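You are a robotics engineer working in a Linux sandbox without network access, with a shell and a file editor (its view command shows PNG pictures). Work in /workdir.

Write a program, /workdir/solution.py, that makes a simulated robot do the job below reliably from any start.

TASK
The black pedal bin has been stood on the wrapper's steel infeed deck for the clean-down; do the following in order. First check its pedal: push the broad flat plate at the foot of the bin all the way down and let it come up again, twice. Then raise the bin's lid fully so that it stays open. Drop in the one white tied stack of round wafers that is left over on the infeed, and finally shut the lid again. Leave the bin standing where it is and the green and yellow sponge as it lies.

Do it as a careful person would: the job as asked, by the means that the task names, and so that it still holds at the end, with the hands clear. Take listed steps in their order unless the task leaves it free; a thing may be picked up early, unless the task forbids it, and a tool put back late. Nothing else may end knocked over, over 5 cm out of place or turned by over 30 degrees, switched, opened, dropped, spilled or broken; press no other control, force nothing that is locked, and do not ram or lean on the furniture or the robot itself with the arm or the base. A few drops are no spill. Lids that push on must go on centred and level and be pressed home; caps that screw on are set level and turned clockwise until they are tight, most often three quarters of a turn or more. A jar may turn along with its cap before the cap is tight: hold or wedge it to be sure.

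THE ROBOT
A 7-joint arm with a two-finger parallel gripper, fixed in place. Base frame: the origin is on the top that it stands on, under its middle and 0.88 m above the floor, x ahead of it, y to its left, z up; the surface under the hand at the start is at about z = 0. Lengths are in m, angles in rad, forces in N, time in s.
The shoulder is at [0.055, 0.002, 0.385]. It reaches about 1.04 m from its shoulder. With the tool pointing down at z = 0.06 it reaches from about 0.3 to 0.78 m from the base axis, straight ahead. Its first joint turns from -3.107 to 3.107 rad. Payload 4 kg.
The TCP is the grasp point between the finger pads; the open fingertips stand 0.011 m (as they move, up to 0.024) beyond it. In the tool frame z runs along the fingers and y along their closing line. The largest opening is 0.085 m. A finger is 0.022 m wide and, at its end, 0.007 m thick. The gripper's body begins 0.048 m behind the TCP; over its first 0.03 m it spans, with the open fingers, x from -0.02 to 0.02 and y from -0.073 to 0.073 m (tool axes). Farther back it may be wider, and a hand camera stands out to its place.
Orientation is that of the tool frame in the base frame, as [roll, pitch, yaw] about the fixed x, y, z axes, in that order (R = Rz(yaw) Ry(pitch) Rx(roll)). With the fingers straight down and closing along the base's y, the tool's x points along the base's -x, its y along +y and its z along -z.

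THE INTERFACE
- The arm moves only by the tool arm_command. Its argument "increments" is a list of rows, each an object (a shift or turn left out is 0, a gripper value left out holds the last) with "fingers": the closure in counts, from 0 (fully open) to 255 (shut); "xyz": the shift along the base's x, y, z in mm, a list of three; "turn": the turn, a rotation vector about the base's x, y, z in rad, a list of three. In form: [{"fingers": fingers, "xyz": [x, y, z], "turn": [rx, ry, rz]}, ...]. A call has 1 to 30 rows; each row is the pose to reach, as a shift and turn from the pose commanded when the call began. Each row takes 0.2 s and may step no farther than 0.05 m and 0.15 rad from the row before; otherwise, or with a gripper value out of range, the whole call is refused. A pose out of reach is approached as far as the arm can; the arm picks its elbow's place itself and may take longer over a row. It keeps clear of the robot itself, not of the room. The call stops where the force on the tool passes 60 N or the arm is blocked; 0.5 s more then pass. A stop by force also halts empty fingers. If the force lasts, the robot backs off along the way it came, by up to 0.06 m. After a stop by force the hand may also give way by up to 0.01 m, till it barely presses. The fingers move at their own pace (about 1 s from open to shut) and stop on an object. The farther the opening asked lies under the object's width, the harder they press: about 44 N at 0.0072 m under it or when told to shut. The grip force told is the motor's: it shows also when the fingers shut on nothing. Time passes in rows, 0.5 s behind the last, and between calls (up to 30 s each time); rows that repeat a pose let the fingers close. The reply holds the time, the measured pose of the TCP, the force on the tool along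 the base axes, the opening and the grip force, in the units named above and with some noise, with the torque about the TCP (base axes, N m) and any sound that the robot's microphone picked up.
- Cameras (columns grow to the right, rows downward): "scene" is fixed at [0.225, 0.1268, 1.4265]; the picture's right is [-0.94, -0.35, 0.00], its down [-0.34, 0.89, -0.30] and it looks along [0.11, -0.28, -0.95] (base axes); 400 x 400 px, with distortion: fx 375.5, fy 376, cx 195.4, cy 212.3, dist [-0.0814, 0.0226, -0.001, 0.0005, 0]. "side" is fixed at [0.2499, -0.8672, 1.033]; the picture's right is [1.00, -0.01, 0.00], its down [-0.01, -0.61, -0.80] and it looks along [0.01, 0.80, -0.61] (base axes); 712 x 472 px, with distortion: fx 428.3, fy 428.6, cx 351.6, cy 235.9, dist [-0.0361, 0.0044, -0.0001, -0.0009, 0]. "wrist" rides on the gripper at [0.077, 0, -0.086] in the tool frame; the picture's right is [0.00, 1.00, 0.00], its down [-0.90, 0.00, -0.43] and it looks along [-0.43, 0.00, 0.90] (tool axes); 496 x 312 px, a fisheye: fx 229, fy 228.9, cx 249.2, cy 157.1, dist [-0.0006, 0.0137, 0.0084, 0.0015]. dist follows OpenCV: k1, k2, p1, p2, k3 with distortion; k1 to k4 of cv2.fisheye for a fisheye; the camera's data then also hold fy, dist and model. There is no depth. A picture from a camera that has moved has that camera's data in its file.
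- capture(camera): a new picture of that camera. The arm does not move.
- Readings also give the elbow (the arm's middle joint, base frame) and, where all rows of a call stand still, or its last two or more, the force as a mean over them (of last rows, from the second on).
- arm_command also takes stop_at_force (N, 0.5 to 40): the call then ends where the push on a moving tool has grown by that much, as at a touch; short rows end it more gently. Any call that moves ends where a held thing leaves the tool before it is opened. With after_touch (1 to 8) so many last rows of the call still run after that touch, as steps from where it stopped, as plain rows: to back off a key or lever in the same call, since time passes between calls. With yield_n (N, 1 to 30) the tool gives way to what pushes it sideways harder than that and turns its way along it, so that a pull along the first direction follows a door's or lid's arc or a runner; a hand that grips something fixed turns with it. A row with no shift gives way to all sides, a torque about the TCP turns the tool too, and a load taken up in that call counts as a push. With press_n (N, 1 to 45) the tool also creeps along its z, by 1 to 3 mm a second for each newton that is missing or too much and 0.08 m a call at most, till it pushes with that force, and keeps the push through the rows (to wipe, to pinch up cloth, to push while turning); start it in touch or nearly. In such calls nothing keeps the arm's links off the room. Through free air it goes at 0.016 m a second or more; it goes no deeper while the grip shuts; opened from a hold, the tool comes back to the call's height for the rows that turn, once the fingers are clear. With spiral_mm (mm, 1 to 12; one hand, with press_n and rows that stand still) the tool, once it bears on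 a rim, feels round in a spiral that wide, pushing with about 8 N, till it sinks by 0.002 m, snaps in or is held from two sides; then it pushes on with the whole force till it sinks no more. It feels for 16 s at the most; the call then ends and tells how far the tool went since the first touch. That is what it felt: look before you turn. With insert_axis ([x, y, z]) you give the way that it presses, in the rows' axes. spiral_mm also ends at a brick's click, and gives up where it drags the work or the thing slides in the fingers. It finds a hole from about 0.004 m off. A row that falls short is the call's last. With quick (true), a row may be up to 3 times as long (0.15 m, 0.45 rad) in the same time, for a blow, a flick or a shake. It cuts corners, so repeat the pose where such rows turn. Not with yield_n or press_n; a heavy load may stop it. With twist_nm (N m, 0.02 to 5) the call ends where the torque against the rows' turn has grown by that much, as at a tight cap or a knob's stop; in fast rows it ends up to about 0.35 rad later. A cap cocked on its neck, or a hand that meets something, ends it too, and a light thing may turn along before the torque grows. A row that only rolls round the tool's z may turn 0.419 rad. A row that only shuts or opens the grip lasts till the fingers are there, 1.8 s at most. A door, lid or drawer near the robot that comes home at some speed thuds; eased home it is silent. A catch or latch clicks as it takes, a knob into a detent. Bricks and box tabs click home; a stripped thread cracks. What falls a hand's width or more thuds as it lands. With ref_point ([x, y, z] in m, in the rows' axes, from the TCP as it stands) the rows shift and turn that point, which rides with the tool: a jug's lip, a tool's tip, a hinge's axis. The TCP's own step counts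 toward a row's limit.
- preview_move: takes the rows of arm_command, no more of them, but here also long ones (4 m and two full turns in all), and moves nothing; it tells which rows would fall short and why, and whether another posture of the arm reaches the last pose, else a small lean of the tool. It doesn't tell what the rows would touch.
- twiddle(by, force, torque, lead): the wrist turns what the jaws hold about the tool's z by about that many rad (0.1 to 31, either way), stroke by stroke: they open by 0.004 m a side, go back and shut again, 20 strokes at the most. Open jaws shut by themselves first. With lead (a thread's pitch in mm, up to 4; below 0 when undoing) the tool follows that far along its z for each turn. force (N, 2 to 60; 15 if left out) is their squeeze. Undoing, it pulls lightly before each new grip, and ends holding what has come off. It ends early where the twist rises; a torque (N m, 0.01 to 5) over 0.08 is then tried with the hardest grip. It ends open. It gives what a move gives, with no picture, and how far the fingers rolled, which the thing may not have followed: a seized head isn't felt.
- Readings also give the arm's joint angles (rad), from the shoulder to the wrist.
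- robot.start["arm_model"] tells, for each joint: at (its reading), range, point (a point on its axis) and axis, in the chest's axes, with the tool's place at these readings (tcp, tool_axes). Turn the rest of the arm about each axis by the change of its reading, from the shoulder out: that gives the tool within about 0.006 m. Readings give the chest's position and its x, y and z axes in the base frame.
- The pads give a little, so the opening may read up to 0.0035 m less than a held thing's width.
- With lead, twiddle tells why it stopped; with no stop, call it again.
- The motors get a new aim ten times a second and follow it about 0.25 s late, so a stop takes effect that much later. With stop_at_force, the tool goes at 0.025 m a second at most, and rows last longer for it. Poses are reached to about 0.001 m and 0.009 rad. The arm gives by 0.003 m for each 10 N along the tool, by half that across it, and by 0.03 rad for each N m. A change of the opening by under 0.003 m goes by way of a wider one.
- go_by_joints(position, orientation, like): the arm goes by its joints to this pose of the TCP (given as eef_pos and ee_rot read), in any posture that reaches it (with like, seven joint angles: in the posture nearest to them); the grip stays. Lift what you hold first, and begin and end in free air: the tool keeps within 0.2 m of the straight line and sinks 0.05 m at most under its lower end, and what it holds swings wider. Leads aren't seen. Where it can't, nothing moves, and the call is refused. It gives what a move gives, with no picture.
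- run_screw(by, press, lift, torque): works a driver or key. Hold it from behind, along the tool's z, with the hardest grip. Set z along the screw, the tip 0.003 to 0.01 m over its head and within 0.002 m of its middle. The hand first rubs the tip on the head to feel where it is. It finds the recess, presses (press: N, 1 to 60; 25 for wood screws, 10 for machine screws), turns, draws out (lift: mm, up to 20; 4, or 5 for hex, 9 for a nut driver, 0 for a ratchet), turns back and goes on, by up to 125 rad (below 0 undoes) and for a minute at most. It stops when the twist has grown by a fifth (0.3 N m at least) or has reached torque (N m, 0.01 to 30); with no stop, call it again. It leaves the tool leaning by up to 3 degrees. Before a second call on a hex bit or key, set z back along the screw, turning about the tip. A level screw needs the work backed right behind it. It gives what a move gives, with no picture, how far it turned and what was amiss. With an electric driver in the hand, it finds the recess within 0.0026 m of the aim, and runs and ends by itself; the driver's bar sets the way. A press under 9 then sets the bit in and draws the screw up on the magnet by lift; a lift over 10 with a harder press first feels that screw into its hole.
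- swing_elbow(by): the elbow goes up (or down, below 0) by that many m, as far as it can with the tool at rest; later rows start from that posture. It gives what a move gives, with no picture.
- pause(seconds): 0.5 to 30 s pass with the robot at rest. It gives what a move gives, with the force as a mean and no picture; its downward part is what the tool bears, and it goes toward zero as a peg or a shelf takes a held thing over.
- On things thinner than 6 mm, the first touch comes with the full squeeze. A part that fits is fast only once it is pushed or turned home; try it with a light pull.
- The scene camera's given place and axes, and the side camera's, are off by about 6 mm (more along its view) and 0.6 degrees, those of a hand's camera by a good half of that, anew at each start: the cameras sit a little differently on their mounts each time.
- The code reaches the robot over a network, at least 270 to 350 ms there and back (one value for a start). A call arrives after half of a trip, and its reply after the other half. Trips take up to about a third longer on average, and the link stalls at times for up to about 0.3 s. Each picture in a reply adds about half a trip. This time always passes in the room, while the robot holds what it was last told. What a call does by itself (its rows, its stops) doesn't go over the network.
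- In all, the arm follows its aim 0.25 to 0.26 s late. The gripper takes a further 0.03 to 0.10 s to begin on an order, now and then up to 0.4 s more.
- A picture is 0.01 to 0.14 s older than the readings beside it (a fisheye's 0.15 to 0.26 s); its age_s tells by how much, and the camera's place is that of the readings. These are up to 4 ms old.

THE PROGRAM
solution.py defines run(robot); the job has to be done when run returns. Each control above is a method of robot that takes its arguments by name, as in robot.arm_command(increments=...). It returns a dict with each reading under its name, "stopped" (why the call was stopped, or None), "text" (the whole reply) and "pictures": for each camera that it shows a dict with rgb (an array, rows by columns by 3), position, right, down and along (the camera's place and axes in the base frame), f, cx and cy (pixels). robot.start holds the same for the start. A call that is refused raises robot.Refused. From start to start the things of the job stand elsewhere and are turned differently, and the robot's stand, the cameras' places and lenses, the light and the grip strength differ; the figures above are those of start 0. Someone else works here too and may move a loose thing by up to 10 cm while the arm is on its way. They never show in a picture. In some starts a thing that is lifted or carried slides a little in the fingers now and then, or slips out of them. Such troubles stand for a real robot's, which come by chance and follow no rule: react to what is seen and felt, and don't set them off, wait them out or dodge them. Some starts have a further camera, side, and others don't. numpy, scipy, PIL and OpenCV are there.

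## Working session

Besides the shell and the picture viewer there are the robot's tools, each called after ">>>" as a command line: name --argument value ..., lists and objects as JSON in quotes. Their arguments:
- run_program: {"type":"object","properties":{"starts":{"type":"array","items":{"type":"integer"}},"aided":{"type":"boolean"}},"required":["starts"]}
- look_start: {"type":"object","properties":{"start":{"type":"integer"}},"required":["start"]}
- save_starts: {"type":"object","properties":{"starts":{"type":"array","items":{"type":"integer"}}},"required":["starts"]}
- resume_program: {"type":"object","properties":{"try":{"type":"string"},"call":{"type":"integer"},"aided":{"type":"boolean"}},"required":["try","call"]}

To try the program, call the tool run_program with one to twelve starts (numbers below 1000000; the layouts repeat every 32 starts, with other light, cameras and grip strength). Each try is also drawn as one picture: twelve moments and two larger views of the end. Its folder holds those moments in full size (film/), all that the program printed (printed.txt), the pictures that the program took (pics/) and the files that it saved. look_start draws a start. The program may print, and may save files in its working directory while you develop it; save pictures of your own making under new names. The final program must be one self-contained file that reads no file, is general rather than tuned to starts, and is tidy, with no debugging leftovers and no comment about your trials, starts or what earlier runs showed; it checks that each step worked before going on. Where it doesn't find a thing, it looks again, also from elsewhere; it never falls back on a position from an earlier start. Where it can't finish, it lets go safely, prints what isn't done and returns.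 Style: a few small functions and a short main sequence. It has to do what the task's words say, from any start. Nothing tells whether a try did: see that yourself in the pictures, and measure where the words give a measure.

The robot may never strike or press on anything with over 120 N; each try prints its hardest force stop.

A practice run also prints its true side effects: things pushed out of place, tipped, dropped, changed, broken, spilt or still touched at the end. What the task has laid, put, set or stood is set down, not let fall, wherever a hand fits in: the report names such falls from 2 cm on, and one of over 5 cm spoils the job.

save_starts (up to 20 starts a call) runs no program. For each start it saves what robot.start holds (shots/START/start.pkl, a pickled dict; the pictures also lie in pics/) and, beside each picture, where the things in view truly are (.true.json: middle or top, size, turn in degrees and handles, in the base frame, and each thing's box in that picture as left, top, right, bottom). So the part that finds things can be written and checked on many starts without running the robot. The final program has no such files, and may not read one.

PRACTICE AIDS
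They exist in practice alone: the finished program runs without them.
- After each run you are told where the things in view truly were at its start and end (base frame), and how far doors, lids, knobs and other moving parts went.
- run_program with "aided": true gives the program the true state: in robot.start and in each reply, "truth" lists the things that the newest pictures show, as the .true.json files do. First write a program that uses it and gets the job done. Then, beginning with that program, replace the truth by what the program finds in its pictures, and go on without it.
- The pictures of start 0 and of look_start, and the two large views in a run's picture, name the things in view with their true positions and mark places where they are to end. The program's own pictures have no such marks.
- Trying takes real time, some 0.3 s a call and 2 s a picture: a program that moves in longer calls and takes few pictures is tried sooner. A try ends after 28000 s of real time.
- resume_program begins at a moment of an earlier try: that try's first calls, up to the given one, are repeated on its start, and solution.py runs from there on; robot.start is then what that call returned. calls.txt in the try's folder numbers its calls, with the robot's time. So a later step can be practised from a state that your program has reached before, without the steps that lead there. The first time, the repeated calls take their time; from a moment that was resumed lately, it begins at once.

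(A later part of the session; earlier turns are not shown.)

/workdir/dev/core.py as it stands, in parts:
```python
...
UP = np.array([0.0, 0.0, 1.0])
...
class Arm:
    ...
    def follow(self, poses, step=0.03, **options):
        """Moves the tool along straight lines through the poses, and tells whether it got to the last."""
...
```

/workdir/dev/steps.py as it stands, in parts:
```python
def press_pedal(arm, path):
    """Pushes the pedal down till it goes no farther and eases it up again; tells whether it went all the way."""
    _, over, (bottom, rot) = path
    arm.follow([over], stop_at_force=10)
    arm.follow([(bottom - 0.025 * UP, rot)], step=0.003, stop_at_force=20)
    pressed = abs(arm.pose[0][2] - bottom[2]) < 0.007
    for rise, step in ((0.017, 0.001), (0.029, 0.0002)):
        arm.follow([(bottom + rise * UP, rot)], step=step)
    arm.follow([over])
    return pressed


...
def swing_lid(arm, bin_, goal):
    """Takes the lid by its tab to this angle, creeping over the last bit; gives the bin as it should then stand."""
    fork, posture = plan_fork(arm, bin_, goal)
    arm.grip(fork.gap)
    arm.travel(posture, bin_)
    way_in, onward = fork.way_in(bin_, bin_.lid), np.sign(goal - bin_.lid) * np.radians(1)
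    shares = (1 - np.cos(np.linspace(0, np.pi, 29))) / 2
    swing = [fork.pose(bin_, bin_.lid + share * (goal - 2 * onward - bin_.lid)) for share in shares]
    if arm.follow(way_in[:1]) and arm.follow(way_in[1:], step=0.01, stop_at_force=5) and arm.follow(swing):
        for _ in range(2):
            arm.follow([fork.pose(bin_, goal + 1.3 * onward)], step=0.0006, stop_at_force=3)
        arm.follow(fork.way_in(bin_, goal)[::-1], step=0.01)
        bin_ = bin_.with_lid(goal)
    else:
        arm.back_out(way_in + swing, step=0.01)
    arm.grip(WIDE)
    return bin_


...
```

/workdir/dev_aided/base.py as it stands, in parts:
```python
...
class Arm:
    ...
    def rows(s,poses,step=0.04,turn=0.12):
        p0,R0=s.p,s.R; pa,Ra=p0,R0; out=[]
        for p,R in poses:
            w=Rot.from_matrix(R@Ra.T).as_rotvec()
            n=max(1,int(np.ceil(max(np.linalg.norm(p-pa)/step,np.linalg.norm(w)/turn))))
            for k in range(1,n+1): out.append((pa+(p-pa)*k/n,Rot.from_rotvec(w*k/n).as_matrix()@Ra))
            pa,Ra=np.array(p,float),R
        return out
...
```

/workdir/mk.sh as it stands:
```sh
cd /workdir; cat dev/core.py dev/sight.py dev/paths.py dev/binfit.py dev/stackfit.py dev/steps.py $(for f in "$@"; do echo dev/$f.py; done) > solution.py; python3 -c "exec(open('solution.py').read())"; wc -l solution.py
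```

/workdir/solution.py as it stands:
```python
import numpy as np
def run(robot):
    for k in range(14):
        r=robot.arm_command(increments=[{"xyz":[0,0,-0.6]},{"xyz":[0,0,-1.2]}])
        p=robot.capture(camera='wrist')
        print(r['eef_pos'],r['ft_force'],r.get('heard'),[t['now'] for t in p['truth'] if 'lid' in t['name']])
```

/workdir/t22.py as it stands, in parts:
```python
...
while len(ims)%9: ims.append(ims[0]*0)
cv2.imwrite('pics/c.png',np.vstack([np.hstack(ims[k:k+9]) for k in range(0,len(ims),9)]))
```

```bash
cd /workdir && python - <<'E'
s=open('dev/steps.py').read()
s=s.replace('''    for rise, step in ((0.017, 0.001), (0.029, 0.0002)):
        arm.follow([(bottom + rise * UP, rot)], step=step)
    arm.follow([over])
''','''    arm.follow([over], step=0.0008)
''')
s=s.replace("step=0.0006, stop_at_force=3","step=0.0004, stop_at_force=3")
open('dev/steps.py','w').write(s)
E
sh mk.sh; cat solution.py | sed -n '/^def press_pedal/,$p'; cp solution.py /tmp/final_v1.py
```

```text
930 solution.py
def press_pedal(arm, path):
    """Pushes the pedal down till it goes no farther and eases it up again; tells whether it went all the way."""
    _, over, (bottom, rot) = path
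    arm.follow([over], stop_at_force=10)
    arm.follow([(bottom - 0.025 * UP, rot)], step=0.003, stop_at_force=20)
    pressed = abs(arm.pose[0][2] - bottom[2]) < 0.007
    arm.follow([over], step=0.0008)
    return pressed


def check_pedal(arm, bin_):
    presses = 0
    styles = np.radians(list(itertools.product([22, 30, 38], [-40, -25, -12, 0, 12, 25, 40])))
    for _ in range(3):
        paths = [pedal_path(bin_, *style) for style in styles]
        index, posture = arm.choose(paths, bin_, np.abs(styles) @ [0.3, 0.4])
        arm.grip(0)
        arm.travel(posture, bin_)
        while presses < 2 and press_pedal(arm, paths[index]):
            presses += 1
        arm.follow(paths[index][:1])
        arm.grip(WIDE)
        bin_ = look_at_bin(arm, bin_)
        if presses == 2:
            return bin_
    raise Failed("the pedal did not go all the way down")


def swing_lid(arm, bin_, goal):
    """Takes the lid by its tab to this angle, creeping over the last bit; gives the bin as it should then stand."""
    fork, posture = plan_fork(arm, bin_, goal)
    arm.grip(fork.gap)
    arm.travel(posture, bin_)
    way_in, onward = fork.way_in(bin_, bin_.lid), np.sign(goal - bin_.lid) * np.radians(1)
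    shares = (1 - np.cos(np.linspace(0, np.pi, 29))) / 2
    swing = [fork.pose(bin_, bin_.lid + share * (goal - 2 * onward - bin_.lid)) for share in shares]
    if arm.follow(way_in[:1]) and arm.follow(way_in[1:], step=0.01, stop_at_force=5) and arm.follow(swing):
        for _ in range(2):
            arm.follow([fork.pose(bin_, goal + 1.3 * onward)], step=0.0004, stop_at_force=3)
        arm.follow(fork.way_in(bin_, goal)[::-1], step=0.01)
        bin_ = bin_.with_lid(goal)
    else:
        arm.back_out(way_in + swing, step=0.01)
    arm.grip(WIDE)
    return bin_


def set_lid(arm, bin_, goal):
    for swings in itertools.count():
        if abs(bin_.lid - goal) < np.radians(2.5):
            return bin_.with_lid(goal)
        if swings == 3:
            raise Failed(f"the lid stands at {np.degrees(bin_.lid):.0f} degrees")
        bin_ = look_at_bin(arm, swing_lid(arm, bin_, goal))


def roll_clear(arm, stack):
    """With a finger standing on a rail beside the stack, rolls the stack away from it between the open fingers.

    Tells whether it rolled. One that lies between both rails does not, and the fingers are then left astride it.
    """
    arm.call("arm_command", increments=4 * [{}], press_n=5)
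    (p, rot), lever = arm.pose, np.cross(arm.state["ft_force"], arm.state["torque"])
    away = np.copysign(0.033, -lever @ rot[:, 1]) * unit(rot[:, 1] * [1, 1, 0])
    astride = np.r_[stack[0][:2], p[2] + 0.005]
    arm.follow([(p + 0.005 * UP, rot)])
    rolled = arm.follow([(astride, rot), (astride + away, rot)], step=0.003, stop_at_force=8)
    if not rolled:
        arm.follow([(astride, rot)], step=0.003)
    return rolled


def reach_stack(arm, bin_, place):
    """Finds the stack and brings the open hand before it; gives the stack, the hold on it and the way to the bin."""
    for _ in range(3):
        seen = find_stack(arm, bin_, place)
        hold, posture = plan_grasp(arm, bin_, seen)
        arm.travel(posture, bin_)
        way = plan_carry(arm, bin_, grasp_path(seen, *hold)[-1])
        stack, place = confirm_stack(arm.look(), seen), seen[0]
        if stack:
            return stack, hold, way
    raise Failed("the stack does not stay where it was seen")


def pick_stack(arm, stack, hold):
    """Takes hold of the stack and lifts it; tells whether it is held."""
    before, around, lifted = grasp_path(stack, *hold)
    astride = arm.follow([before]) and arm.follow([around], step=0.01, stop_at_force=6)
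    if not astride and arm.pose[0][2] < around[0][2] + 0.042:
        astride = not roll_clear(arm, stack)
    if astride and abs(arm.grip(0) - 2 * STACK_RADIUS) < 0.006:
        return arm.follow([lifted], step=0.012)
    arm.grip(WIDE)
    arm.follow([(arm.pose[0] + before[0] - around[0], around[1])], step=0.015)
    return False


def carry_stack(arm, way, pick):
    """Lets the stack go in the bin's mouth, or sets it down again where it was picked if the way is blocked."""
    if arm.follow(way, step=0.02):
        arm.grip(WIDE)
        arm.follow(way[-3:-2])
    elif abs(arm.grip(0) - 2 * STACK_RADIUS) < 0.005:
        arm.back_out(way, step=0.02)
        arm.follow([pick[1]], step=0.005, stop_at_force=4)
        arm.grip(WIDE)
        arm.follow([pick[0]])


def bin_stack(arm, bin_):
    place = None
    for _ in range(6):
        stack, hold, way = reach_stack(arm, bin_, place)
        if pick_stack(arm, stack, hold):
            carry_stack(arm, way, grasp_path(stack, *hold))
        arm.grip(WIDE)
        place = arm.pose[0]
        bin_ = set_lid(arm, look_at_bin(arm, bin_), LID_OPEN)
        if bin_.off_axis(place) < 0.25 and stack_in_bin(arm, bin_, place):
            return bin_
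    raise Failed("the stack could not be brought into the bin")


def run(robot):
    arm = Arm(robot)
    steps = [("check the pedal twice", check_pedal),
             ("raise the lid", lambda arm, bin_: set_lid(arm, bin_, LID_OPEN)),
             ("drop in the stack", bin_stack),
             ("shut the lid", lambda arm, bin_: set_lid(arm, bin_, 0.0))]
    try:
        bin_ = find_bin(arm)
        while steps:
            bin_ = steps[0][1](arm, bin_)
            steps.pop(0)
    except (Failed, robot.Refused) as trouble:
        arm.grip(WIDE)
        print(f"Not done: {', '.join(name for name, _ in steps)} ({trouble})")
```

>>> run_program --starts '[1000,1001,1002,1003,1004,1005,1006,1007,1008,1009,1010,1011]'

```text
start 1000: the program ran to its end; ended at 346 s after 125 calls; force stops 0; side effects: none; picture: runs/025_start1000/film.png
truly, at the start (base frame, m): pedal middle [0.657, -0.08, 0.039], turned to -0.0 degrees (shut 0.0, open 6.0); pedal bin lid middle [0.714, 0.058, 0.363], turned to -0.0 degrees (shut 0.0, open 94.0); long tied wafer stack middle [0.586, 0.519, 0.037], turned -31.0 degrees; pedal bin middle [0.714, 0.059, 0.173], turned -22.0 degrees
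truly, at the end (base frame, m): pedal middle [0.656, -0.079, 0.039], turned to -0.0 degrees (shut 0.0, open 6.0); pedal bin lid middle [0.713, 0.058, 0.363], turned to -0.0 degrees (shut 0.0, open 94.0); long tied wafer stack middle [0.76, 0.095, 0.062], turned -120.0 degrees; pedal bin middle [0.714, 0.059, 0.173], turned -22.0 degrees
truly, parts that move: pedal turns from 0 (shut) to 6 (open) degrees: -0 at the start, -0 to 6.4 on the way, -0 at the end; pedal bin lid turns from 0 (shut) to 94 (open) degrees: -0 at the start, -0 to 94 on the way, -0 at the end; sliding guide rail slides from 0 (shut) to 30 (open) mm: 0 at the start, 0 to 0 on the way, 0 at the end; chain pusher slides from -104 (shut) to 4 (open) mm: -0 at the start, -0 to -0 on the way, -0 at the end

start 1001: the program ran to its end; ended at 295 s after 95 calls; force stops 0; side effects: none; picture: runs/025_start1001/film.png
truly, at the start (base frame, m): pedal middle [0.412, -0.136, 0.039], turned to -0.0 degrees (shut 0.0, open 6.0); pedal bin lid middle [0.452, -0.28, 0.363], turned to -0.0 degrees (shut 0.0, open 94.0); long tied wafer stack middle [0.18, -0.776, 0.037], turned 144.0 degrees; pedal bin middle [0.452, -0.281, 0.173], turned -164.0 degrees
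truly, at the end (base frame, m): pedal middle [0.411, -0.136, 0.039], turned to -0.0 degrees (shut 0.0, open 6.0); pedal bin lid middle [0.452, -0.28, 0.363], turned to -0.0 degrees (shut 0.0, open 94.0); long tied wafer stack middle [0.417, -0.276, 0.062], turned 180.0 degrees; pedal bin middle [0.452, -0.281, 0.173], turned -164.0 degrees
truly, parts that move: pedal turns from 0 (shut) to 6 (open) degrees: -0 at the start, -0 to 6.4 on the way, -0 at the end; pedal bin lid turns from 0 (shut) to 94 (open) degrees: -0 at the start, -0 to 94 on the way, -0 at the end; sliding guide rail slides from 0 (shut) to 30 (open) mm: 0 at the start, 0 to 0 on the way, 0 at the end; chain pusher slides from -104 (shut) to 4 (open) mm: -0 at the start, -0 to -0 on the way, -0 at the end; chain carrier slides from -793 (shut) to 1320 (open) mm: 0 at the start, 0 to 0 on the way, 0 at the end; chain carrier slides from -675 (shut) to 1438 (open) mm: 0 at the start, 0 to 0 on the way, 0 at the end; chain carrier slides from -1008 (shut) to 1104 (open) mm: 0 at the start, 0 to 0 on the way, 0 at the end; chain carrier slides from -578 (shut) to 1534 (open) mm: 0 at the start, 0 to 0 on the way, 0 at the end

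start 1002: the program ran to its end; ended at 242 s after 85 calls; force stops 0; side effects: none; picture: runs/025_start1002/film.png
truly, at the start (base frame, m): pedal middle [0.656, -0.147, 0.039], turned to -0.0 degrees (shut 0.0, open 6.0); pedal bin lid middle [0.649, 0.002, 0.363], turned to -0.0 degrees (shut 0.0, open 94.0); long tied wafer stack middle [0.495, 0.576, 0.037], turned 151.0 degrees; pedal bin middle [0.649, 0.003, 0.173], turned 3.0 degrees
truly, at the end (base frame, m): pedal middle [0.656, -0.147, 0.039], turned to -0.0 degrees (shut 0.0, open 6.0); pedal bin lid middle [0.649, 0.002, 0.363], turned to -0.0 degrees (shut 0.0, open 94.0); long tied wafer stack middle [0.642, 0.001, 0.062], turned 172.0 degrees; pedal bin middle [0.649, 0.003, 0.173], turned 3.0 degrees
truly, parts that move: pedal turns from 0 (shut) to 6 (open) degrees: -0 at the start, -0 to 6.4 on the way, -0 at the end; pedal bin lid turns from 0 (shut) to 94 (open) degrees: -0 at the start, -0 to 94 on the way, -0 at the end; chain pusher slides from -104 (shut) to 4 (open) mm: -0 at the start, -0 to -0 on the way, -0 at the end; sliding guide rail slides from 0 (shut) to 30 (open) mm: 0 at the start, 0 to 0 on the way, 0 at the end; crumb drawer slides from 0 (shut) to 380 (open) mm: 0 at the start, 0 to 0 on the way, 0 at the end

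start 1003: the program ran to its end; ended at 282 s after 97 calls; force stops 0; side effects: none; picture: runs/025_start1003/film.png
truly, at the start (base frame, m): pedal middle [0.445, -0.073, 0.039], turned to -0.0 degrees (shut 0.0, open 6.0); pedal bin lid middle [0.549, 0.033, 0.363], turned to -0.0 degrees (shut 0.0, open 94.0); long tied wafer stack middle [0.398, 0.596, 0.037], turned 147.0 degrees; pedal bin middle [0.55, 0.034, 0.173], turned -45.0 degrees
truly, at the end (base frame, m): pedal middle [0.445, -0.073, 0.039], turned to -0.0 degrees (shut 0.0, open 6.0); pedal bin lid middle [0.549, 0.033, 0.363], turned to -0.0 degrees (shut 0.0, open 94.0); long tied wafer stack middle [0.553, 0.027, 0.062], turned 155.0 degrees; pedal bin middle [0.55, 0.034, 0.173], turned -44.0 degrees
truly, parts that move: pedal turns from 0 (shut) to 6 (open) degrees: -0 at the start, -0 to 6.4 on the way, -0 at the end; pedal bin lid turns from 0 (shut) to 94 (open) degrees: -0 at the start, -0 to 94 on the way, -0 at the end; sliding guide rail slides from 0 (shut) to 30 (open) mm: 0 at the start, 0 to 0 on the way, 0 at the end; chain pusher slides from -104 (shut) to 4 (open) mm: -0 at the start, -0 to -0 on the way, -0 at the end; chain carrier slides from -363 (shut) to 1749 (open) mm: 0 at the start, 0 to 0 on the way, 0 at the end

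start 1004: the program ran to its end; ended at 250 s after 86 calls; force stops 0; side effects: none; picture: runs/025_start1004/film.png
truly, at the start (base frame, m): pedal middle [0.767, -0.088, 0.039], turned to -0.0 degrees (shut 0.0, open 6.0); pedal bin lid middle [0.721, 0.054, 0.363], turned to -0.0 degrees (shut 0.0, open 94.0); long tied wafer stack middle [0.458, 0.578, 0.037], turned -36.0 degrees; pedal bin middle [0.721, 0.055, 0.173], turned 18.0 degrees
truly, at the end (base frame, m): pedal middle [0.767, -0.088, 0.039], turned to -0.0 degrees (shut 0.0, open 6.0); pedal bin lid middle [0.721, 0.054, 0.363], turned to -0.0 degrees (shut 0.0, open 94.0); long tied wafer stack middle [0.736, 0.054, 0.062], turned -138.0 degrees; pedal bin middle [0.721, 0.055, 0.173], turned 18.0 degrees
truly, parts that move: pedal turns from 0 (shut) to 6 (open) degrees: -0 at the start, -0 to 6.4 on the way, -0 at the end; pedal bin lid turns from 0 (shut) to 94 (open) degrees: -0 at the start, -0 to 94 on the way, -0 at the end; sliding guide rail slides from 0 (shut) to 30 (open) mm: 0 at the start, 0 to 0 on the way, 0 at the end; chain pusher slides from -104 (shut) to 4 (open) mm: -0 at the start, -0 to -0 on the way, -0 at the end; chain carrier slides from -793 (shut) to 1320 (open) mm: 0 at the start, 0 to 0 on the way, 0 at the end; chain carrier slides from -578 (shut) to 1534 (open) mm: 0 at the start, 0 to 0 on the way, 0 at the end

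start 1005: the program ran to its end; ended at 282 s after 97 calls; force stops 0; side effects: none; picture: runs/025_start1005/film.png
truly, at the start (base frame, m): pedal middle [0.535, -0.08, 0.039], turned to -0.0 degrees (shut 0.0, open 6.0); pedal bin lid middle [0.527, 0.069, 0.363], turned to -0.0 degrees (shut 0.0, open 94.0); long tied wafer stack middle [0.378, 0.612, 0.037], turned 82.0 degrees; pedal bin middle [0.527, 0.07, 0.173], turned 3.0 degrees
truly, at the end (base frame, m): pedal middle [0.535, -0.08, 0.039], turned to -0.0 degrees (shut 0.0, open 6.0); pedal bin lid middle [0.527, 0.069, 0.363], turned to -0.0 degrees (shut 0.0, open 94.0); long tied wafer stack middle [0.562, 0.04, 0.062], turned -141.0 degrees; pedal bin middle [0.527, 0.07, 0.173], turned 3.0 degrees
truly, parts that move: pedal turns from 0 (shut) to 6 (open) degrees: -0 at the start, -0 to 6.4 on the way, -0 at the end; pedal bin lid turns from 0 (shut) to 94 (open) degrees: -0 at the start, -0 to 94 on the way, -0 at the end; sliding guide rail slides from 0 (shut) to 30 (open) mm: 0 at the start, 0 to 0 on the way, 0 at the end; chain pusher slides from -104 (shut) to 4 (open) mm: -0 at the start, -0 to -0 on the way, -0 at the end; chain carrier slides from -793 (shut) to 1320 (open) mm: 0 at the start, 0 to 0 on the way, 0 at the end; chain carrier slides from -578 (shut) to 1534 (open) mm: 0 at the start, 0 to 0 on the way, 0 at the end; chain carrier slides from -1008 (shut) to 1104 (open) mm: 0 at the start, 0 to 0 on the way, 0 at the end; chain carrier slides from -363 (shut) to 1749 (open) mm: 0 at the start, 0 to 0 on the way, 0 at the end

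start 1006: the program ran to its end; ended at 357 s after 126 calls; force stops 0; side effects: none; picture: runs/025_start1006/film.png
truly, at the start (base frame, m): pedal middle [0.549, -0.186, 0.039], turned to -0.0 degrees (shut 0.0, open 6.0); pedal bin lid middle [0.499, -0.326, 0.363], turned to -0.0 degrees (shut 0.0, open 94.0); long tied wafer stack middle [0.151, -0.812, 0.037], turned 45.0 degrees; pedal bin middle [0.499, -0.327, 0.173], turned 160.0 degrees
truly, at the end (base frame, m): pedal middle [0.549, -0.186, 0.039], turned to -0.0 degrees (shut 0.0, open 6.0); pedal bin lid middle [0.499, -0.326, 0.363], turned to -0.0 degrees (shut 0.0, open 94.0); long tied wafer stack middle [0.471, -0.297, 0.062], turned 139.0 degrees; pedal bin middle [0.499, -0.327, 0.173], turned 160.0 degrees
truly, parts that move: pedal turns from 0 (shut) to 6 (open) degrees: -0 at the start, -0 to 6.4 on the way, -0 at the end; pedal bin lid turns from 0 (shut) to 94 (open) degrees: -0 at the start, -0 to 94 on the way, -0 at the end; chain pusher slides from -104 (shut) to 4 (open) mm: -0 at the start, -0 to -0 on the way, -0 at the end; sliding guide rail slides from 0 (shut) to 30 (open) mm: 0 at the start, 0 to 0 on the way, 0 at the end

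start 1007: the program ran to its end; ended at 269 s after 92 calls; force stops 0; side effects: none; picture: runs/025_start1007/film.png
truly, at the start (base frame, m): pedal middle [0.548, -0.017, 0.039], turned to -0.0 degrees (shut 0.0, open 6.0); pedal bin lid middle [0.541, 0.132, 0.363], turned to -0.0 degrees (shut 0.0, open 94.0); long tied wafer stack middle [0.225, 0.607, 0.037], turned 45.0 degrees; pedal bin middle [0.541, 0.133, 0.173], turned 3.0 degrees
truly, at the end (base frame, m): pedal middle [0.548, -0.017, 0.039], turned to -0.0 degrees (shut 0.0, open 6.0); pedal bin lid middle [0.541, 0.132, 0.363], turned to -0.0 degrees (shut 0.0, open 94.0); long tied wafer stack middle [0.533, 0.115, 0.062], turned 39.0 degrees; pedal bin middle [0.541, 0.133, 0.173], turned 3.0 degrees
truly, parts that move: pedal turns from 0 (shut) to 6 (open) degrees: -0 at the start, -0 to 6.4 on the way, -0 at the end; pedal bin lid turns from 0 (shut) to 94 (open) degrees: -0 at the start, -0 to 94 on the way, -0 at the end; sliding guide rail slides from 0 (shut) to 30 (open) mm: 0 at the start, 0 to 0 on the way, 0 at the end; chain pusher slides from -104 (shut) to 4 (open) mm: -0 at the start, -0 to -0 on the way, -0 at the end; chain carrier slides from -578 (shut) to 1534 (open) mm: 0 at the start, 0 to 0 on the way, 0 at the end; chain carrier slides from -793 (shut) to 1320 (open) mm: 0 at the start, 0 to 0 on the way, 0 at the end; chain carrier slides from -460 (shut) to 1653 (open) mm: 0 at the start, 0 to 0 on the way, 0 at the end; chain carrier slides from -1008 (shut) to 1104 (open) mm: 0 at the start, 0 to 0 on the way, 0 at the end

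start 1008: the program ran to its end; ended at 275 s after 92 calls; force stops 0; side effects: none; picture: runs/025_start1008/film.png
truly, at the start (base frame, m): pedal middle [0.343, 0.39, 0.039], turned to -0.0 degrees (shut 0.0, open 6.0); pedal bin lid middle [0.483, 0.44, 0.363], turned to -0.0 degrees (shut 0.0, open 94.0); long tied wafer stack middle [0.88, 0.171, 0.037], turned 39.0 degrees; pedal bin middle [0.484, 0.441, 0.173], turned -70.0 degrees
truly, at the end (base frame, m): pedal middle [0.343, 0.39, 0.039], turned to -0.0 degrees (shut 0.0, open 6.0); pedal bin lid middle [0.483, 0.44, 0.363], turned to -0.0 degrees (shut 0.0, open 94.0); long tied wafer stack middle [0.512, 0.439, 0.062], turned 180.0 degrees; pedal bin middle [0.484, 0.441, 0.173], turned -70.0 degrees
truly, parts that move: pedal turns from 0 (shut) to 6 (open) degrees: -0 at the start, -0 to 6.4 on the way, -0 at the end; pedal bin lid turns from 0 (shut) to 94 (open) degrees: -0 at the start, -0 to 94 on the way, -0 at the end; chain pusher slides from -104 (shut) to 4 (open) mm: -0 at the start, -0 to -0 on the way, -0 at the end; sliding guide rail slides from 0 (shut) to 30 (open) mm: 0 at the start, 0 to 0 on the way, 0 at the end; chain carrier slides from -793 (shut) to 1320 (open) mm: 0 at the start, 0 to 0 on the way, 0 at the end; chain carrier slides from -890 (shut) to 1223 (open) mm: 0 at the start, 0 to 0 on the way, 0 at the end; chain carrier slides from -1008 (shut) to 1104 (open) mm: 0 at the start, 0 to 0 on the way, 0 at the end

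start 1009: the program ran to its end; ended at 263 s after 91 calls; force stops 0; side effects: none; picture: runs/025_start1009/film.png
truly, at the start (base frame, m): pedal middle [0.681, -0.072, 0.039], turned to -0.0 degrees (shut 0.0, open 6.0); pedal bin lid middle [0.664, 0.076, 0.363], turned to -0.0 degrees (shut 0.0, open 94.0); long tied wafer stack middle [0.395, 0.542, 0.037], turned -123.0 degrees; pedal bin middle [0.664, 0.077, 0.173], turned 6.0 degrees
truly, at the end (base frame, m): pedal middle [0.681, -0.072, 0.039], turned to -0.0 degrees (shut 0.0, open 6.0); pedal bin lid middle [0.664, 0.076, 0.363], turned to -0.0 degrees (shut 0.0, open 94.0); long tied wafer stack middle [0.657, 0.06, 0.062], turned -140.0 degrees; pedal bin middle [0.664, 0.077, 0.173], turned 6.0 degrees
truly, parts that move: pedal turns from 0 (shut) to 6 (open) degrees: -0 at the start, -0 to 6.4 on the way, -0 at the end; pedal bin lid turns from 0 (shut) to 94 (open) degrees: -0 at the start, -0 to 94 on the way, -0 at the end; sliding guide rail slides from 0 (shut) to 30 (open) mm: 0 at the start, 0 to 0 on the way, 0 at the end; chain pusher slides from -104 (shut) to 4 (open) mm: -0 at the start, -0 to -0 on the way, -0 at the end; chain carrier slides from -793 (shut) to 1320 (open) mm: 0 at the start, 0 to 0 on the way, 0 at the end; chain pusher slides from -4 (shut) to 104 (open) mm: -0 at the start, -0 to -0 on the way, -0 at the end

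start 1010: the program ran to its end; ended at 358 s after 124 calls; force stops 0; side effects: none; picture: runs/025_start1010/film.png
truly, at the start (base frame, m): pedal middle [0.253, 0.276, 0.039], turned to -0.0 degrees (shut 0.0, open 6.0); pedal bin lid middle [0.389, 0.338, 0.363], turned to -0.0 degrees (shut 0.0, open 94.0); long tied wafer stack middle [0.899, 0.132, 0.037], turned 34.0 degrees; pedal bin middle [0.39, 0.339, 0.173], turned -65.0 degrees
truly, at the end (base frame, m): pedal middle [0.253, 0.276, 0.039], turned to -0.0 degrees (shut 0.0, open 6.0); pedal bin lid middle [0.389, 0.338, 0.363], turned to -0.0 degrees (shut 0.0, open 94.0); long tied wafer stack middle [0.377, 0.297, 0.062], turned 79.0 degrees; pedal bin middle [0.39, 0.339, 0.173], turned -65.0 degrees
truly, parts that move: pedal turns from 0 (shut) to 6 (open) degrees: -0 at the start, -0 to 6.4 on the way, -0 at the end; pedal bin lid turns from 0 (shut) to 94 (open) degrees: -0 at the start, -0 to 94 on the way, -0 at the end; sliding guide rail slides from 0 (shut) to 30 (open) mm: 0 at the start, 0 to 0 on the way, 0 at the end; chain pusher slides from -104 (shut) to 4 (open) mm: -0 at the start, -0 to -0 on the way, -0 at the end; chain carrier slides from -793 (shut) to 1320 (open) mm: 0 at the start, 0 to 0 on the way, 0 at the end; chain carrier slides from -890 (shut) to 1223 (open) mm: 0 at the start, 0 to 0 on the way, 0 at the end

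start 1011: the program ran to its end; ended at 325 s after 119 calls; force stops 0; side effects: none; picture: runs/025_start1011/film.png
truly, at the start (base frame, m): pedal middle [0.551, 0.013, 0.039], turned to -0.0 degrees (shut 0.0, open 6.0); pedal bin lid middle [0.545, 0.162, 0.363], turned to -0.0 degrees (shut 0.0, open 94.0); long tied wafer stack middle [0.275, 0.565, 0.037], turned 81.0 degrees; pedal bin middle [0.545, 0.163, 0.173], turned 2.0 degrees
truly, at the end (base frame, m): pedal middle [0.551, 0.013, 0.039], turned to -0.0 degrees (shut 0.0, open 6.0); pedal bin lid middle [0.545, 0.162, 0.363], turned to -0.0 degrees (shut 0.0, open 94.0); long tied wafer stack middle [0.543, 0.142, 0.062], turned 80.0 degrees; pedal bin middle [0.545, 0.163, 0.173], turned 2.0 degrees
truly, parts that move: pedal turns from 0 (shut) to 6 (open) degrees: -0 at the start, -0 to 6.4 on the way, -0 at the end; pedal bin lid turns from 0 (shut) to 94 (open) degrees: -0 at the start, -0 to 94 on the way, -0 at the end; sliding guide rail slides from 0 (shut) to 30 (open) mm: 0 at the start, 0 to 0 on the way, 0 at the end; chain pusher slides from -104 (shut) to 4 (open) mm: -0 at the start, -0 to -0 on the way, -0 at the end; chain carrier slides from -890 (shut) to 1223 (open) mm: 0 at the start, 0 to 0 on the way, 0 at the end; chain carrier slides from -793 (shut) to 1320 (open) mm: 0 at the start, 0 to 0 on the way, 0 at the end; chain carrier slides from -1008 (shut) to 1104 (open) mm: 0 at the start, 0 to 0 on the way, 0 at the end; chain carrier slides from -363 (shut) to 1749 (open) mm: 0 at the start, 0 to 0 on the way, 0 at the end
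```

```bash
cd /workdir && wc -c runs/025_*/printed.txt | tail -13; for n in 1000 1006 1010 1011; do echo $n $(ls runs/025_start$n/pics | grep png | wc -l) $(ls runs/025_start$n/pics | grep png | tr '\n' ' '); done; head -3 runs/025_start1000/calls.txt; ls runs/025_start1000 runs/025_start1000/film
```

```text
0 runs/025_start1000/printed.txt
0 runs/025_start1001/printed.txt
0 runs/025_start1002/printed.txt
0 runs/025_start1003/printed.txt
0 runs/025_start1004/printed.txt
0 runs/025_start1005/printed.txt
0 runs/025_start1006/printed.txt
0 runs/025_start1007/printed.txt
0 runs/025_start1008/printed.txt
0 runs/025_start1009/printed.txt
0 runs/025_start1010/printed.txt
0 runs/025_start1011/printed.txt
0 total
1000 20 000_scene.png 000_side.png 000_wrist.png 009_wrist.png 013_wrist.png 041_wrist.png 066_wrist.png 072_wrist.png 076_wrist.png 080_wrist.png 083_wrist.png 087_wrist.png 091_wrist.png 106_wrist.png 112_wrist.png 115_wrist.png 119_wrist.png 134_wrist.png 137_wrist.png 158_wrist.png
1006 20 000_scene.png 000_side.png 000_wrist.png 008_wrist.png 012_wrist.png 040_wrist.png 063_wrist.png 070_wrist.png 073_wrist.png 077_wrist.png 080_wrist.png 084_wrist.png 088_wrist.png 103_wrist.png 109_wrist.png 112_wrist.png 116_wrist.png 133_wrist.png 139_wrist.png 158_wrist.png
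1010 17 000_scene.png 000_side.png 000_wrist.png 011_wrist.png 018_wrist.png 048_wrist.png 072_wrist.png 078_wrist.png 084_wrist.png 088_wrist.png 100_wrist.png 106_wrist.png 109_wrist.png 113_wrist.png 131_wrist.png 136_wrist.png 159_wrist.png
1011 17 000_scene.png 000_side.png 000_wrist.png 004_wrist.png 008_wrist.png 035_wrist.png 059_wrist.png 067_wrist.png 073_wrist.png 078_wrist.png 091_wrist.png 098_wrist.png 103_wrist.png 108_wrist.png 126_wrist.png 131_wrist.png 150_wrist.png
1 3.9 s go_by_joints
2 6.4 s go_by_joints
3 9.6 s go_by_joints
runs/025_start1000:
calls.txt
film
film.png
pics
printed.txt
solution.py

runs/025_start1000/film:
00_0s.png
01_18s.png
02_37s.png
03_60s.png
04_78s.png
05_97s.png
06_130s.png
07_166s.png
08_206s.png
09_255s.png
10_308s.png
11_346s.png
```

View /workdir/runs/025_start1000/film.png

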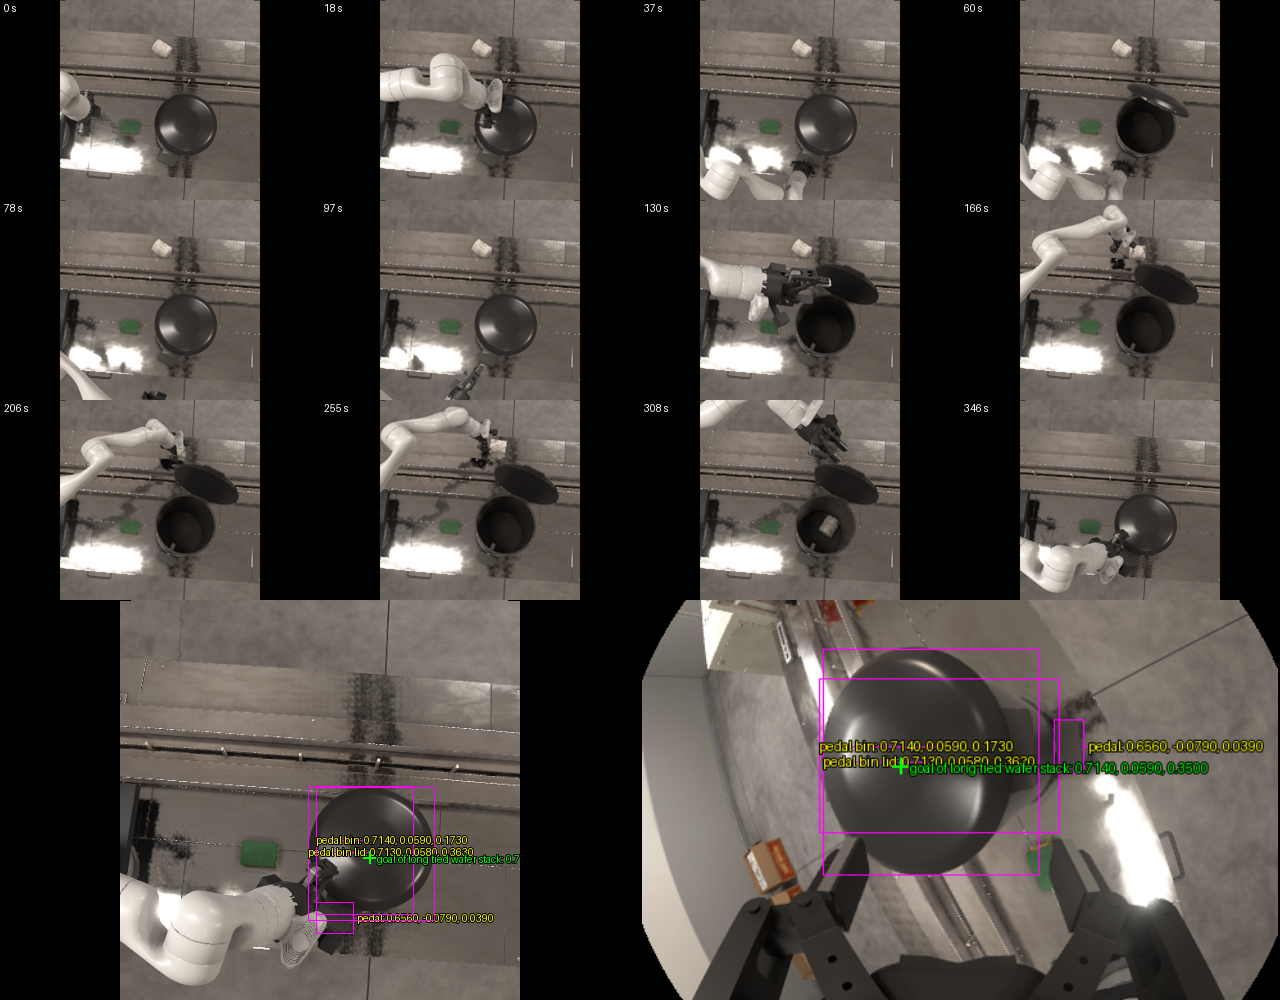

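```bash
cd /workdir && cat > pv.py <<'E'
import sys,cv2,numpy as np
# pv.py scale run:idx,idx ...
sc=float(sys.argv[1]); rows=[]
for a in sys.argv[2:]:
    n,ii=a.split(':'); row=[]
    for i in ii.split(','):
        im=cv2.imread(f'runs/{n}/pics/{int(i):03d}_wrist.png'); im=(255*(im/255.)**0.7).astype(np.uint8)
        im=cv2.resize(im,None,fx=sc,fy=sc,interpolation=cv2.INTER_AREA); cv2.putText(im,f'{n[-4:]} {i}',(3,12),0,0.45,(0,255,255),1); row.append(im)
    rows.append(np.hstack(row))
w=max(r.shape[1] for r in rows)
cv2.imwrite('pics/c.png',np.vstack([np.pad(r,((0,0),(0,w-r.shape[1]),(0,0))) for r in rows]))
E
python pv.py 0.5 025_start1000:76,80,83,91,112,119 025_start1006:73,77,80,88,109,116 025_start1010:78,84,88,106,109,113 025_start1011:67,73,78,98,103,108
for n in 1000 1006 1010 1011; do echo "## $n"; awk '{printf "%s:%.1f%s ", $1, $2-p, substr($4,1,1); p=$2} END{print ""}' runs/025_start$n/calls.txt | cut -d' ' -f54-100; done
```

```text
## 1000
54:1.3p 55:0.3c 56:14.2g 57:1.8p 58:0.3c 59:2.9g 60:1.4p 61:0.3c 62:4.5g 63:1.5p 64:0.3c 65:15.4g 66:1.8p 67:0.3c 68:2.6a 69:3.9a 70:1.6a 71:1.0a 72:3.8a 73:1.0a 74:2.3a 75:1.1a 76:3.2g 77:2.7g 78:2.8g 79:1.4p 80:0.3c 81:3.5g 82:2.1g 83:2.3g 84:1.3p 85:0.3c 86:6.5g 87:1.3p 88:0.3c 89:12.7g 90:1.6p 91:0.3c 92:1.9a 93:4.4a 94:2.0a 95:2.7a 96:6.8a 97:7.0a 98:2.4a 99:1.2a 100:2.0a
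## 1006
54:12.5g 55:1.8p 56:0.3c 57:2.9g 58:1.3p 59:0.3c 60:4.5g 61:1.3p 62:0.4c 63:13.2g 64:1.8p 65:0.3c 66:2.0a 67:4.1a 68:1.6a 69:1.0a 70:3.8a 71:1.1a 72:2.3a 73:1.1a 74:3.9g 75:4.2g 76:1.6g 77:1.3p 78:0.3c 79:3.2g 80:3.7g 81:2.5g 82:1.3p 83:0.3c 84:3.6g 85:1.4p 86:0.3c 87:14.4g 88:1.6p 89:0.3c 90:1.8a 91:4.4a 92:2.0a 93:2.6a 94:6.8a 95:7.0a 96:3.4a 97:1.2a 98:1.9a 99:1.0a 100:3.2g
## 1010
54:1.3p 55:0.4c 56:2.7g 57:1.8g 58:2.0g 59:1.4p 60:0.3c 61:12.9g 62:1.8p 63:0.3c 64:1.9a 65:5.5a 66:1.9a 67:2.3a 68:2.1a 69:2.9g 70:2.5g 71:2.6g 72:1.3p 73:0.4c 74:4.2g 75:2.6g 76:2.2g 77:1.3p 78:0.4c 79:4.2g 80:1.3p 81:0.4c 82:11.8g 83:1.9p 84:0.3c 85:2.0a 86:4.5a 87:2.0a 88:2.8a 89:6.8a 90:6.9a 91:2.2a 92:1.3a 93:2.6a 94:1.1a 95:3.3g 96:3.0g 97:3.5g 98:1.3p 99:0.4c 100:3.8g
## 1011
54:12.5g 55:2.9g 56:1.9p 57:0.3c 58:1.9a 59:4.5a 60:2.1a 61:3.3a 62:2.1a 63:3.6g 64:4.8g 65:3.7g 66:1.4p 67:0.3c 68:3.9g 69:2.4g 70:2.3g 71:2.3g 72:1.4p 73:0.3c 74:2.9g 75:2.4g 76:1.8g 77:1.3p 78:0.3c 79:11.9g 80:2.9g 81:1.8p 82:0.4c 83:1.8a 84:4.4a 85:2.0a 86:2.8a 87:6.9a 88:7.0a 89:2.8a 90:1.4a 91:1.8a 92:1.2a 93:3.2g 94:2.2g 95:2.1g 96:1.4p 97:0.3c 98:3.1g 99:1.8g 100:2.2g
```

View /workdir/pics/c.png

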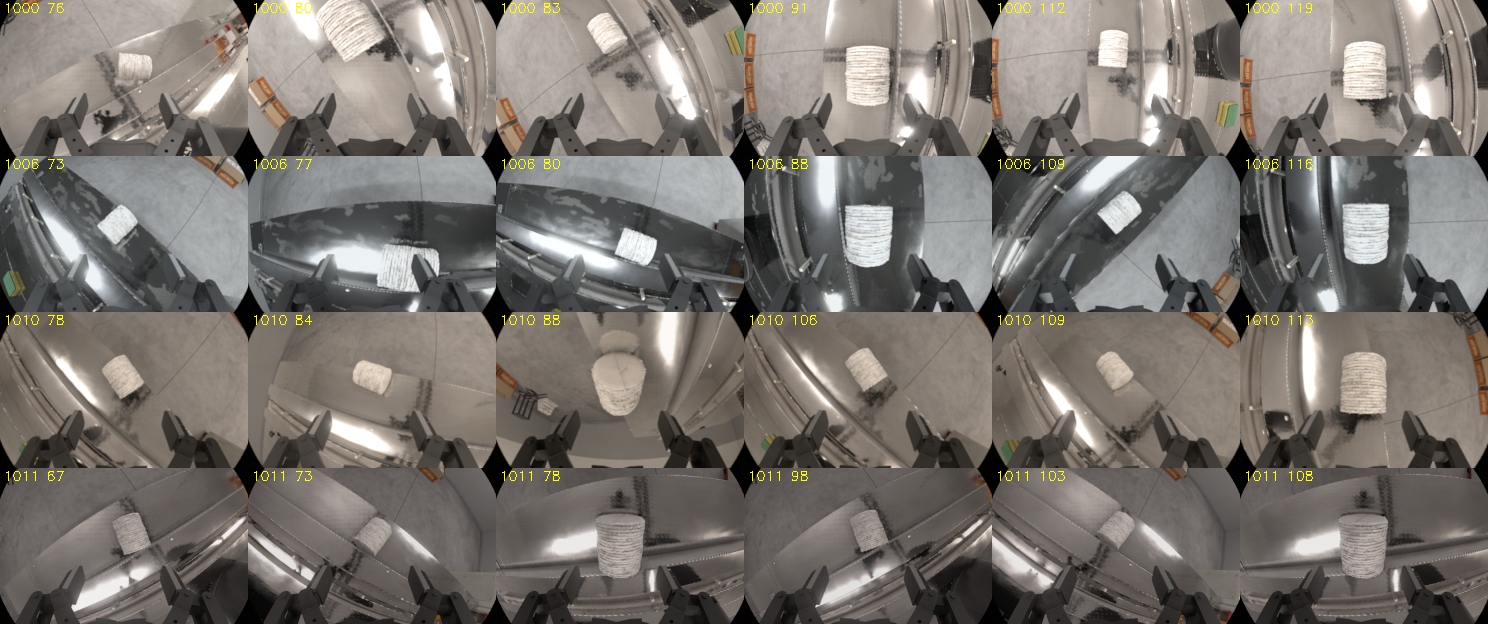

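```bash
cd /workdir && cat > /tmp/exp.py <<'E'
def run(robot):
    s=robot.start
    print('AT',s['eef_pos'],s['finger_gap'],s['stopped'],s.get('heard'))
E
cp /tmp/exp.py solution.py
```

```text
(no output)
```

>>> resume_program --try "runs/025_start1010" --call 67

```text
start 1010: the program ran to its end; ended at 203 s after 0 calls; force stops 0; side effects: none; picture: runs/026_start1010/film.png
truly, at the start (base frame, m): pedal middle [0.253, 0.276, 0.039], turned to -0.0 degrees (shut 0.0, open 6.0); pedal bin lid middle [0.389, 0.338, 0.363], turned to -0.0 degrees (shut 0.0, open 94.0); long tied wafer stack middle [0.899, 0.132, 0.037], turned 34.0 degrees; pedal bin middle [0.39, 0.339, 0.173], turned -65.0 degrees
truly, at the end (base frame, m): pedal middle [0.253, 0.276, 0.039], turned to -0.0 degrees (shut 0.0, open 6.0); pedal bin lid middle [0.524, 0.401, 0.474], turned to 94.0 degrees (shut 0.0, open 94.0); long tied wafer stack middle [0.896, 0.129, 0.037], turned 34.0 degrees; pedal bin middle [0.39, 0.339, 0.173], turned -65.0 degrees; wafer crumb middle [0.768, 0.205, 0.046], turned -130.0 degrees; chain pusher middle [0.718, 0.294, 0.002], slid to -0.0 (shut -0.104, open 0.004); chain pusher middle [0.87, 0.446, 0.002], slid to -0.0 (shut -0.104, open 0.004); sliding guide rail middle [0.488, 0.166, 0.023], slid to 0.0 (shut 0.0, open 0.03)
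truly, parts that move: pedal turns from 0 (shut) to 6 (open) degrees: -0 at the start, -0 to 6.4 on the way, -0 at the end; pedal bin lid turns from 0 (shut) to 94 (open) degrees: -0 at the start, -0 to 94 on the way, 94 at the end; sliding guide rail slides from 0 (shut) to 30 (open) mm: 0 at the start, 0 to 0 on the way, 0 at the end; chain pusher slides from -104 (shut) to 4 (open) mm: -0 at the start, -0 to -0 on the way, -0 at the end; chain carrier slides from -1223 (shut) to 890 (open) mm: 0 at the start, 0 to 0 on the way, 0 at the end; chain carrier slides from -1438 (shut) to 675 (open) mm: 0 at the start, 0 to 0 on the way, 0 at the end; chain carrier slides from -1534 (shut) to 578 (open) mm: 0 at the start, 0 to 0 on the way, 0 at the end
AT [0.8829, 0.1226, 0.1083] 0.0001 stopped in row 8: the held thing left the tool; the commanded pose is now the measured one None
```

>>> resume_program --try "runs/025_start1011" --call 61

```text
start 1011: the program ran to its end; ended at 177 s after 0 calls; force stops 0; side effects: none; picture: runs/027_start1011/film.png
truly, at the start (base frame, m): pedal middle [0.551, 0.013, 0.039], turned to -0.0 degrees (shut 0.0, open 6.0); pedal bin lid middle [0.545, 0.162, 0.363], turned to -0.0 degrees (shut 0.0, open 94.0); long tied wafer stack middle [0.275, 0.565, 0.037], turned 81.0 degrees; pedal bin middle [0.545, 0.163, 0.173], turned 2.0 degrees
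truly, at the end (base frame, m): pedal middle [0.551, 0.013, 0.039], turned to -0.0 degrees (shut 0.0, open 6.0); pedal bin lid middle [0.539, 0.311, 0.474], turned to 94.0 degrees (shut 0.0, open 94.0); long tied wafer stack middle [0.276, 0.564, 0.038], turned 81.0 degrees; pedal bin middle [0.545, 0.163, 0.173], turned 2.0 degrees; chain pusher middle [0.12, 0.4, 0.002], slid to -0.0 (shut -0.104, open 0.004); chain pusher middle [0.55, 0.4, 0.002], slid to -0.0 (shut -0.104, open 0.004); chain carrier middle [0.023, 0.404, -0.086], slid to 0.0 (shut -0.363, open 1.749); sliding guide rail middle [0.587, 0.327, 0.023], slid to 0.0 (shut 0.0, open 0.03); chain pusher middle [-0.095, 0.4, 0.002], slid to -0.0 (shut -0.104, open 0.004)
truly, parts that move: pedal turns from 0 (shut) to 6 (open) degrees: -0 at the start, -0 to 6.4 on the way, -0 at the end; pedal bin lid turns from 0 (shut) to 94 (open) degrees: -0 at the start, -0 to 94 on the way, 94 at the end; sliding guide rail slides from 0 (shut) to 30 (open) mm: 0 at the start, 0 to 0 on the way, 0 at the end; chain pusher slides from -104 (shut) to 4 (open) mm: -0 at the start, -0 to -0 on the way, -0 at the end; chain carrier slides from -890 (shut) to 1223 (open) mm: 0 at the start, 0 to 0 on the way, 0 at the end; chain carrier slides from -793 (shut) to 1320 (open) mm: 0 at the start, 0 to 0 on the way, 0 at the end; chain carrier slides from -1008 (shut) to 1104 (open) mm: 0 at the start, 0 to 0 on the way, 0 at the end; chain carrier slides from -363 (shut) to 1749 (open) mm: 0 at the start, 0 to 0 on the way, 0 at the end
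AT [0.2763, 0.5663, 0.1367] 0.0002 stopped in row 9: the held thing left the tool; the commanded pose is now the measured one None
```

```bash
cd /workdir && cp /tmp/final_v1.py solution.py && cmp solution.py runs/025_start1000/solution.py && echo restored
```

```text
restored
```

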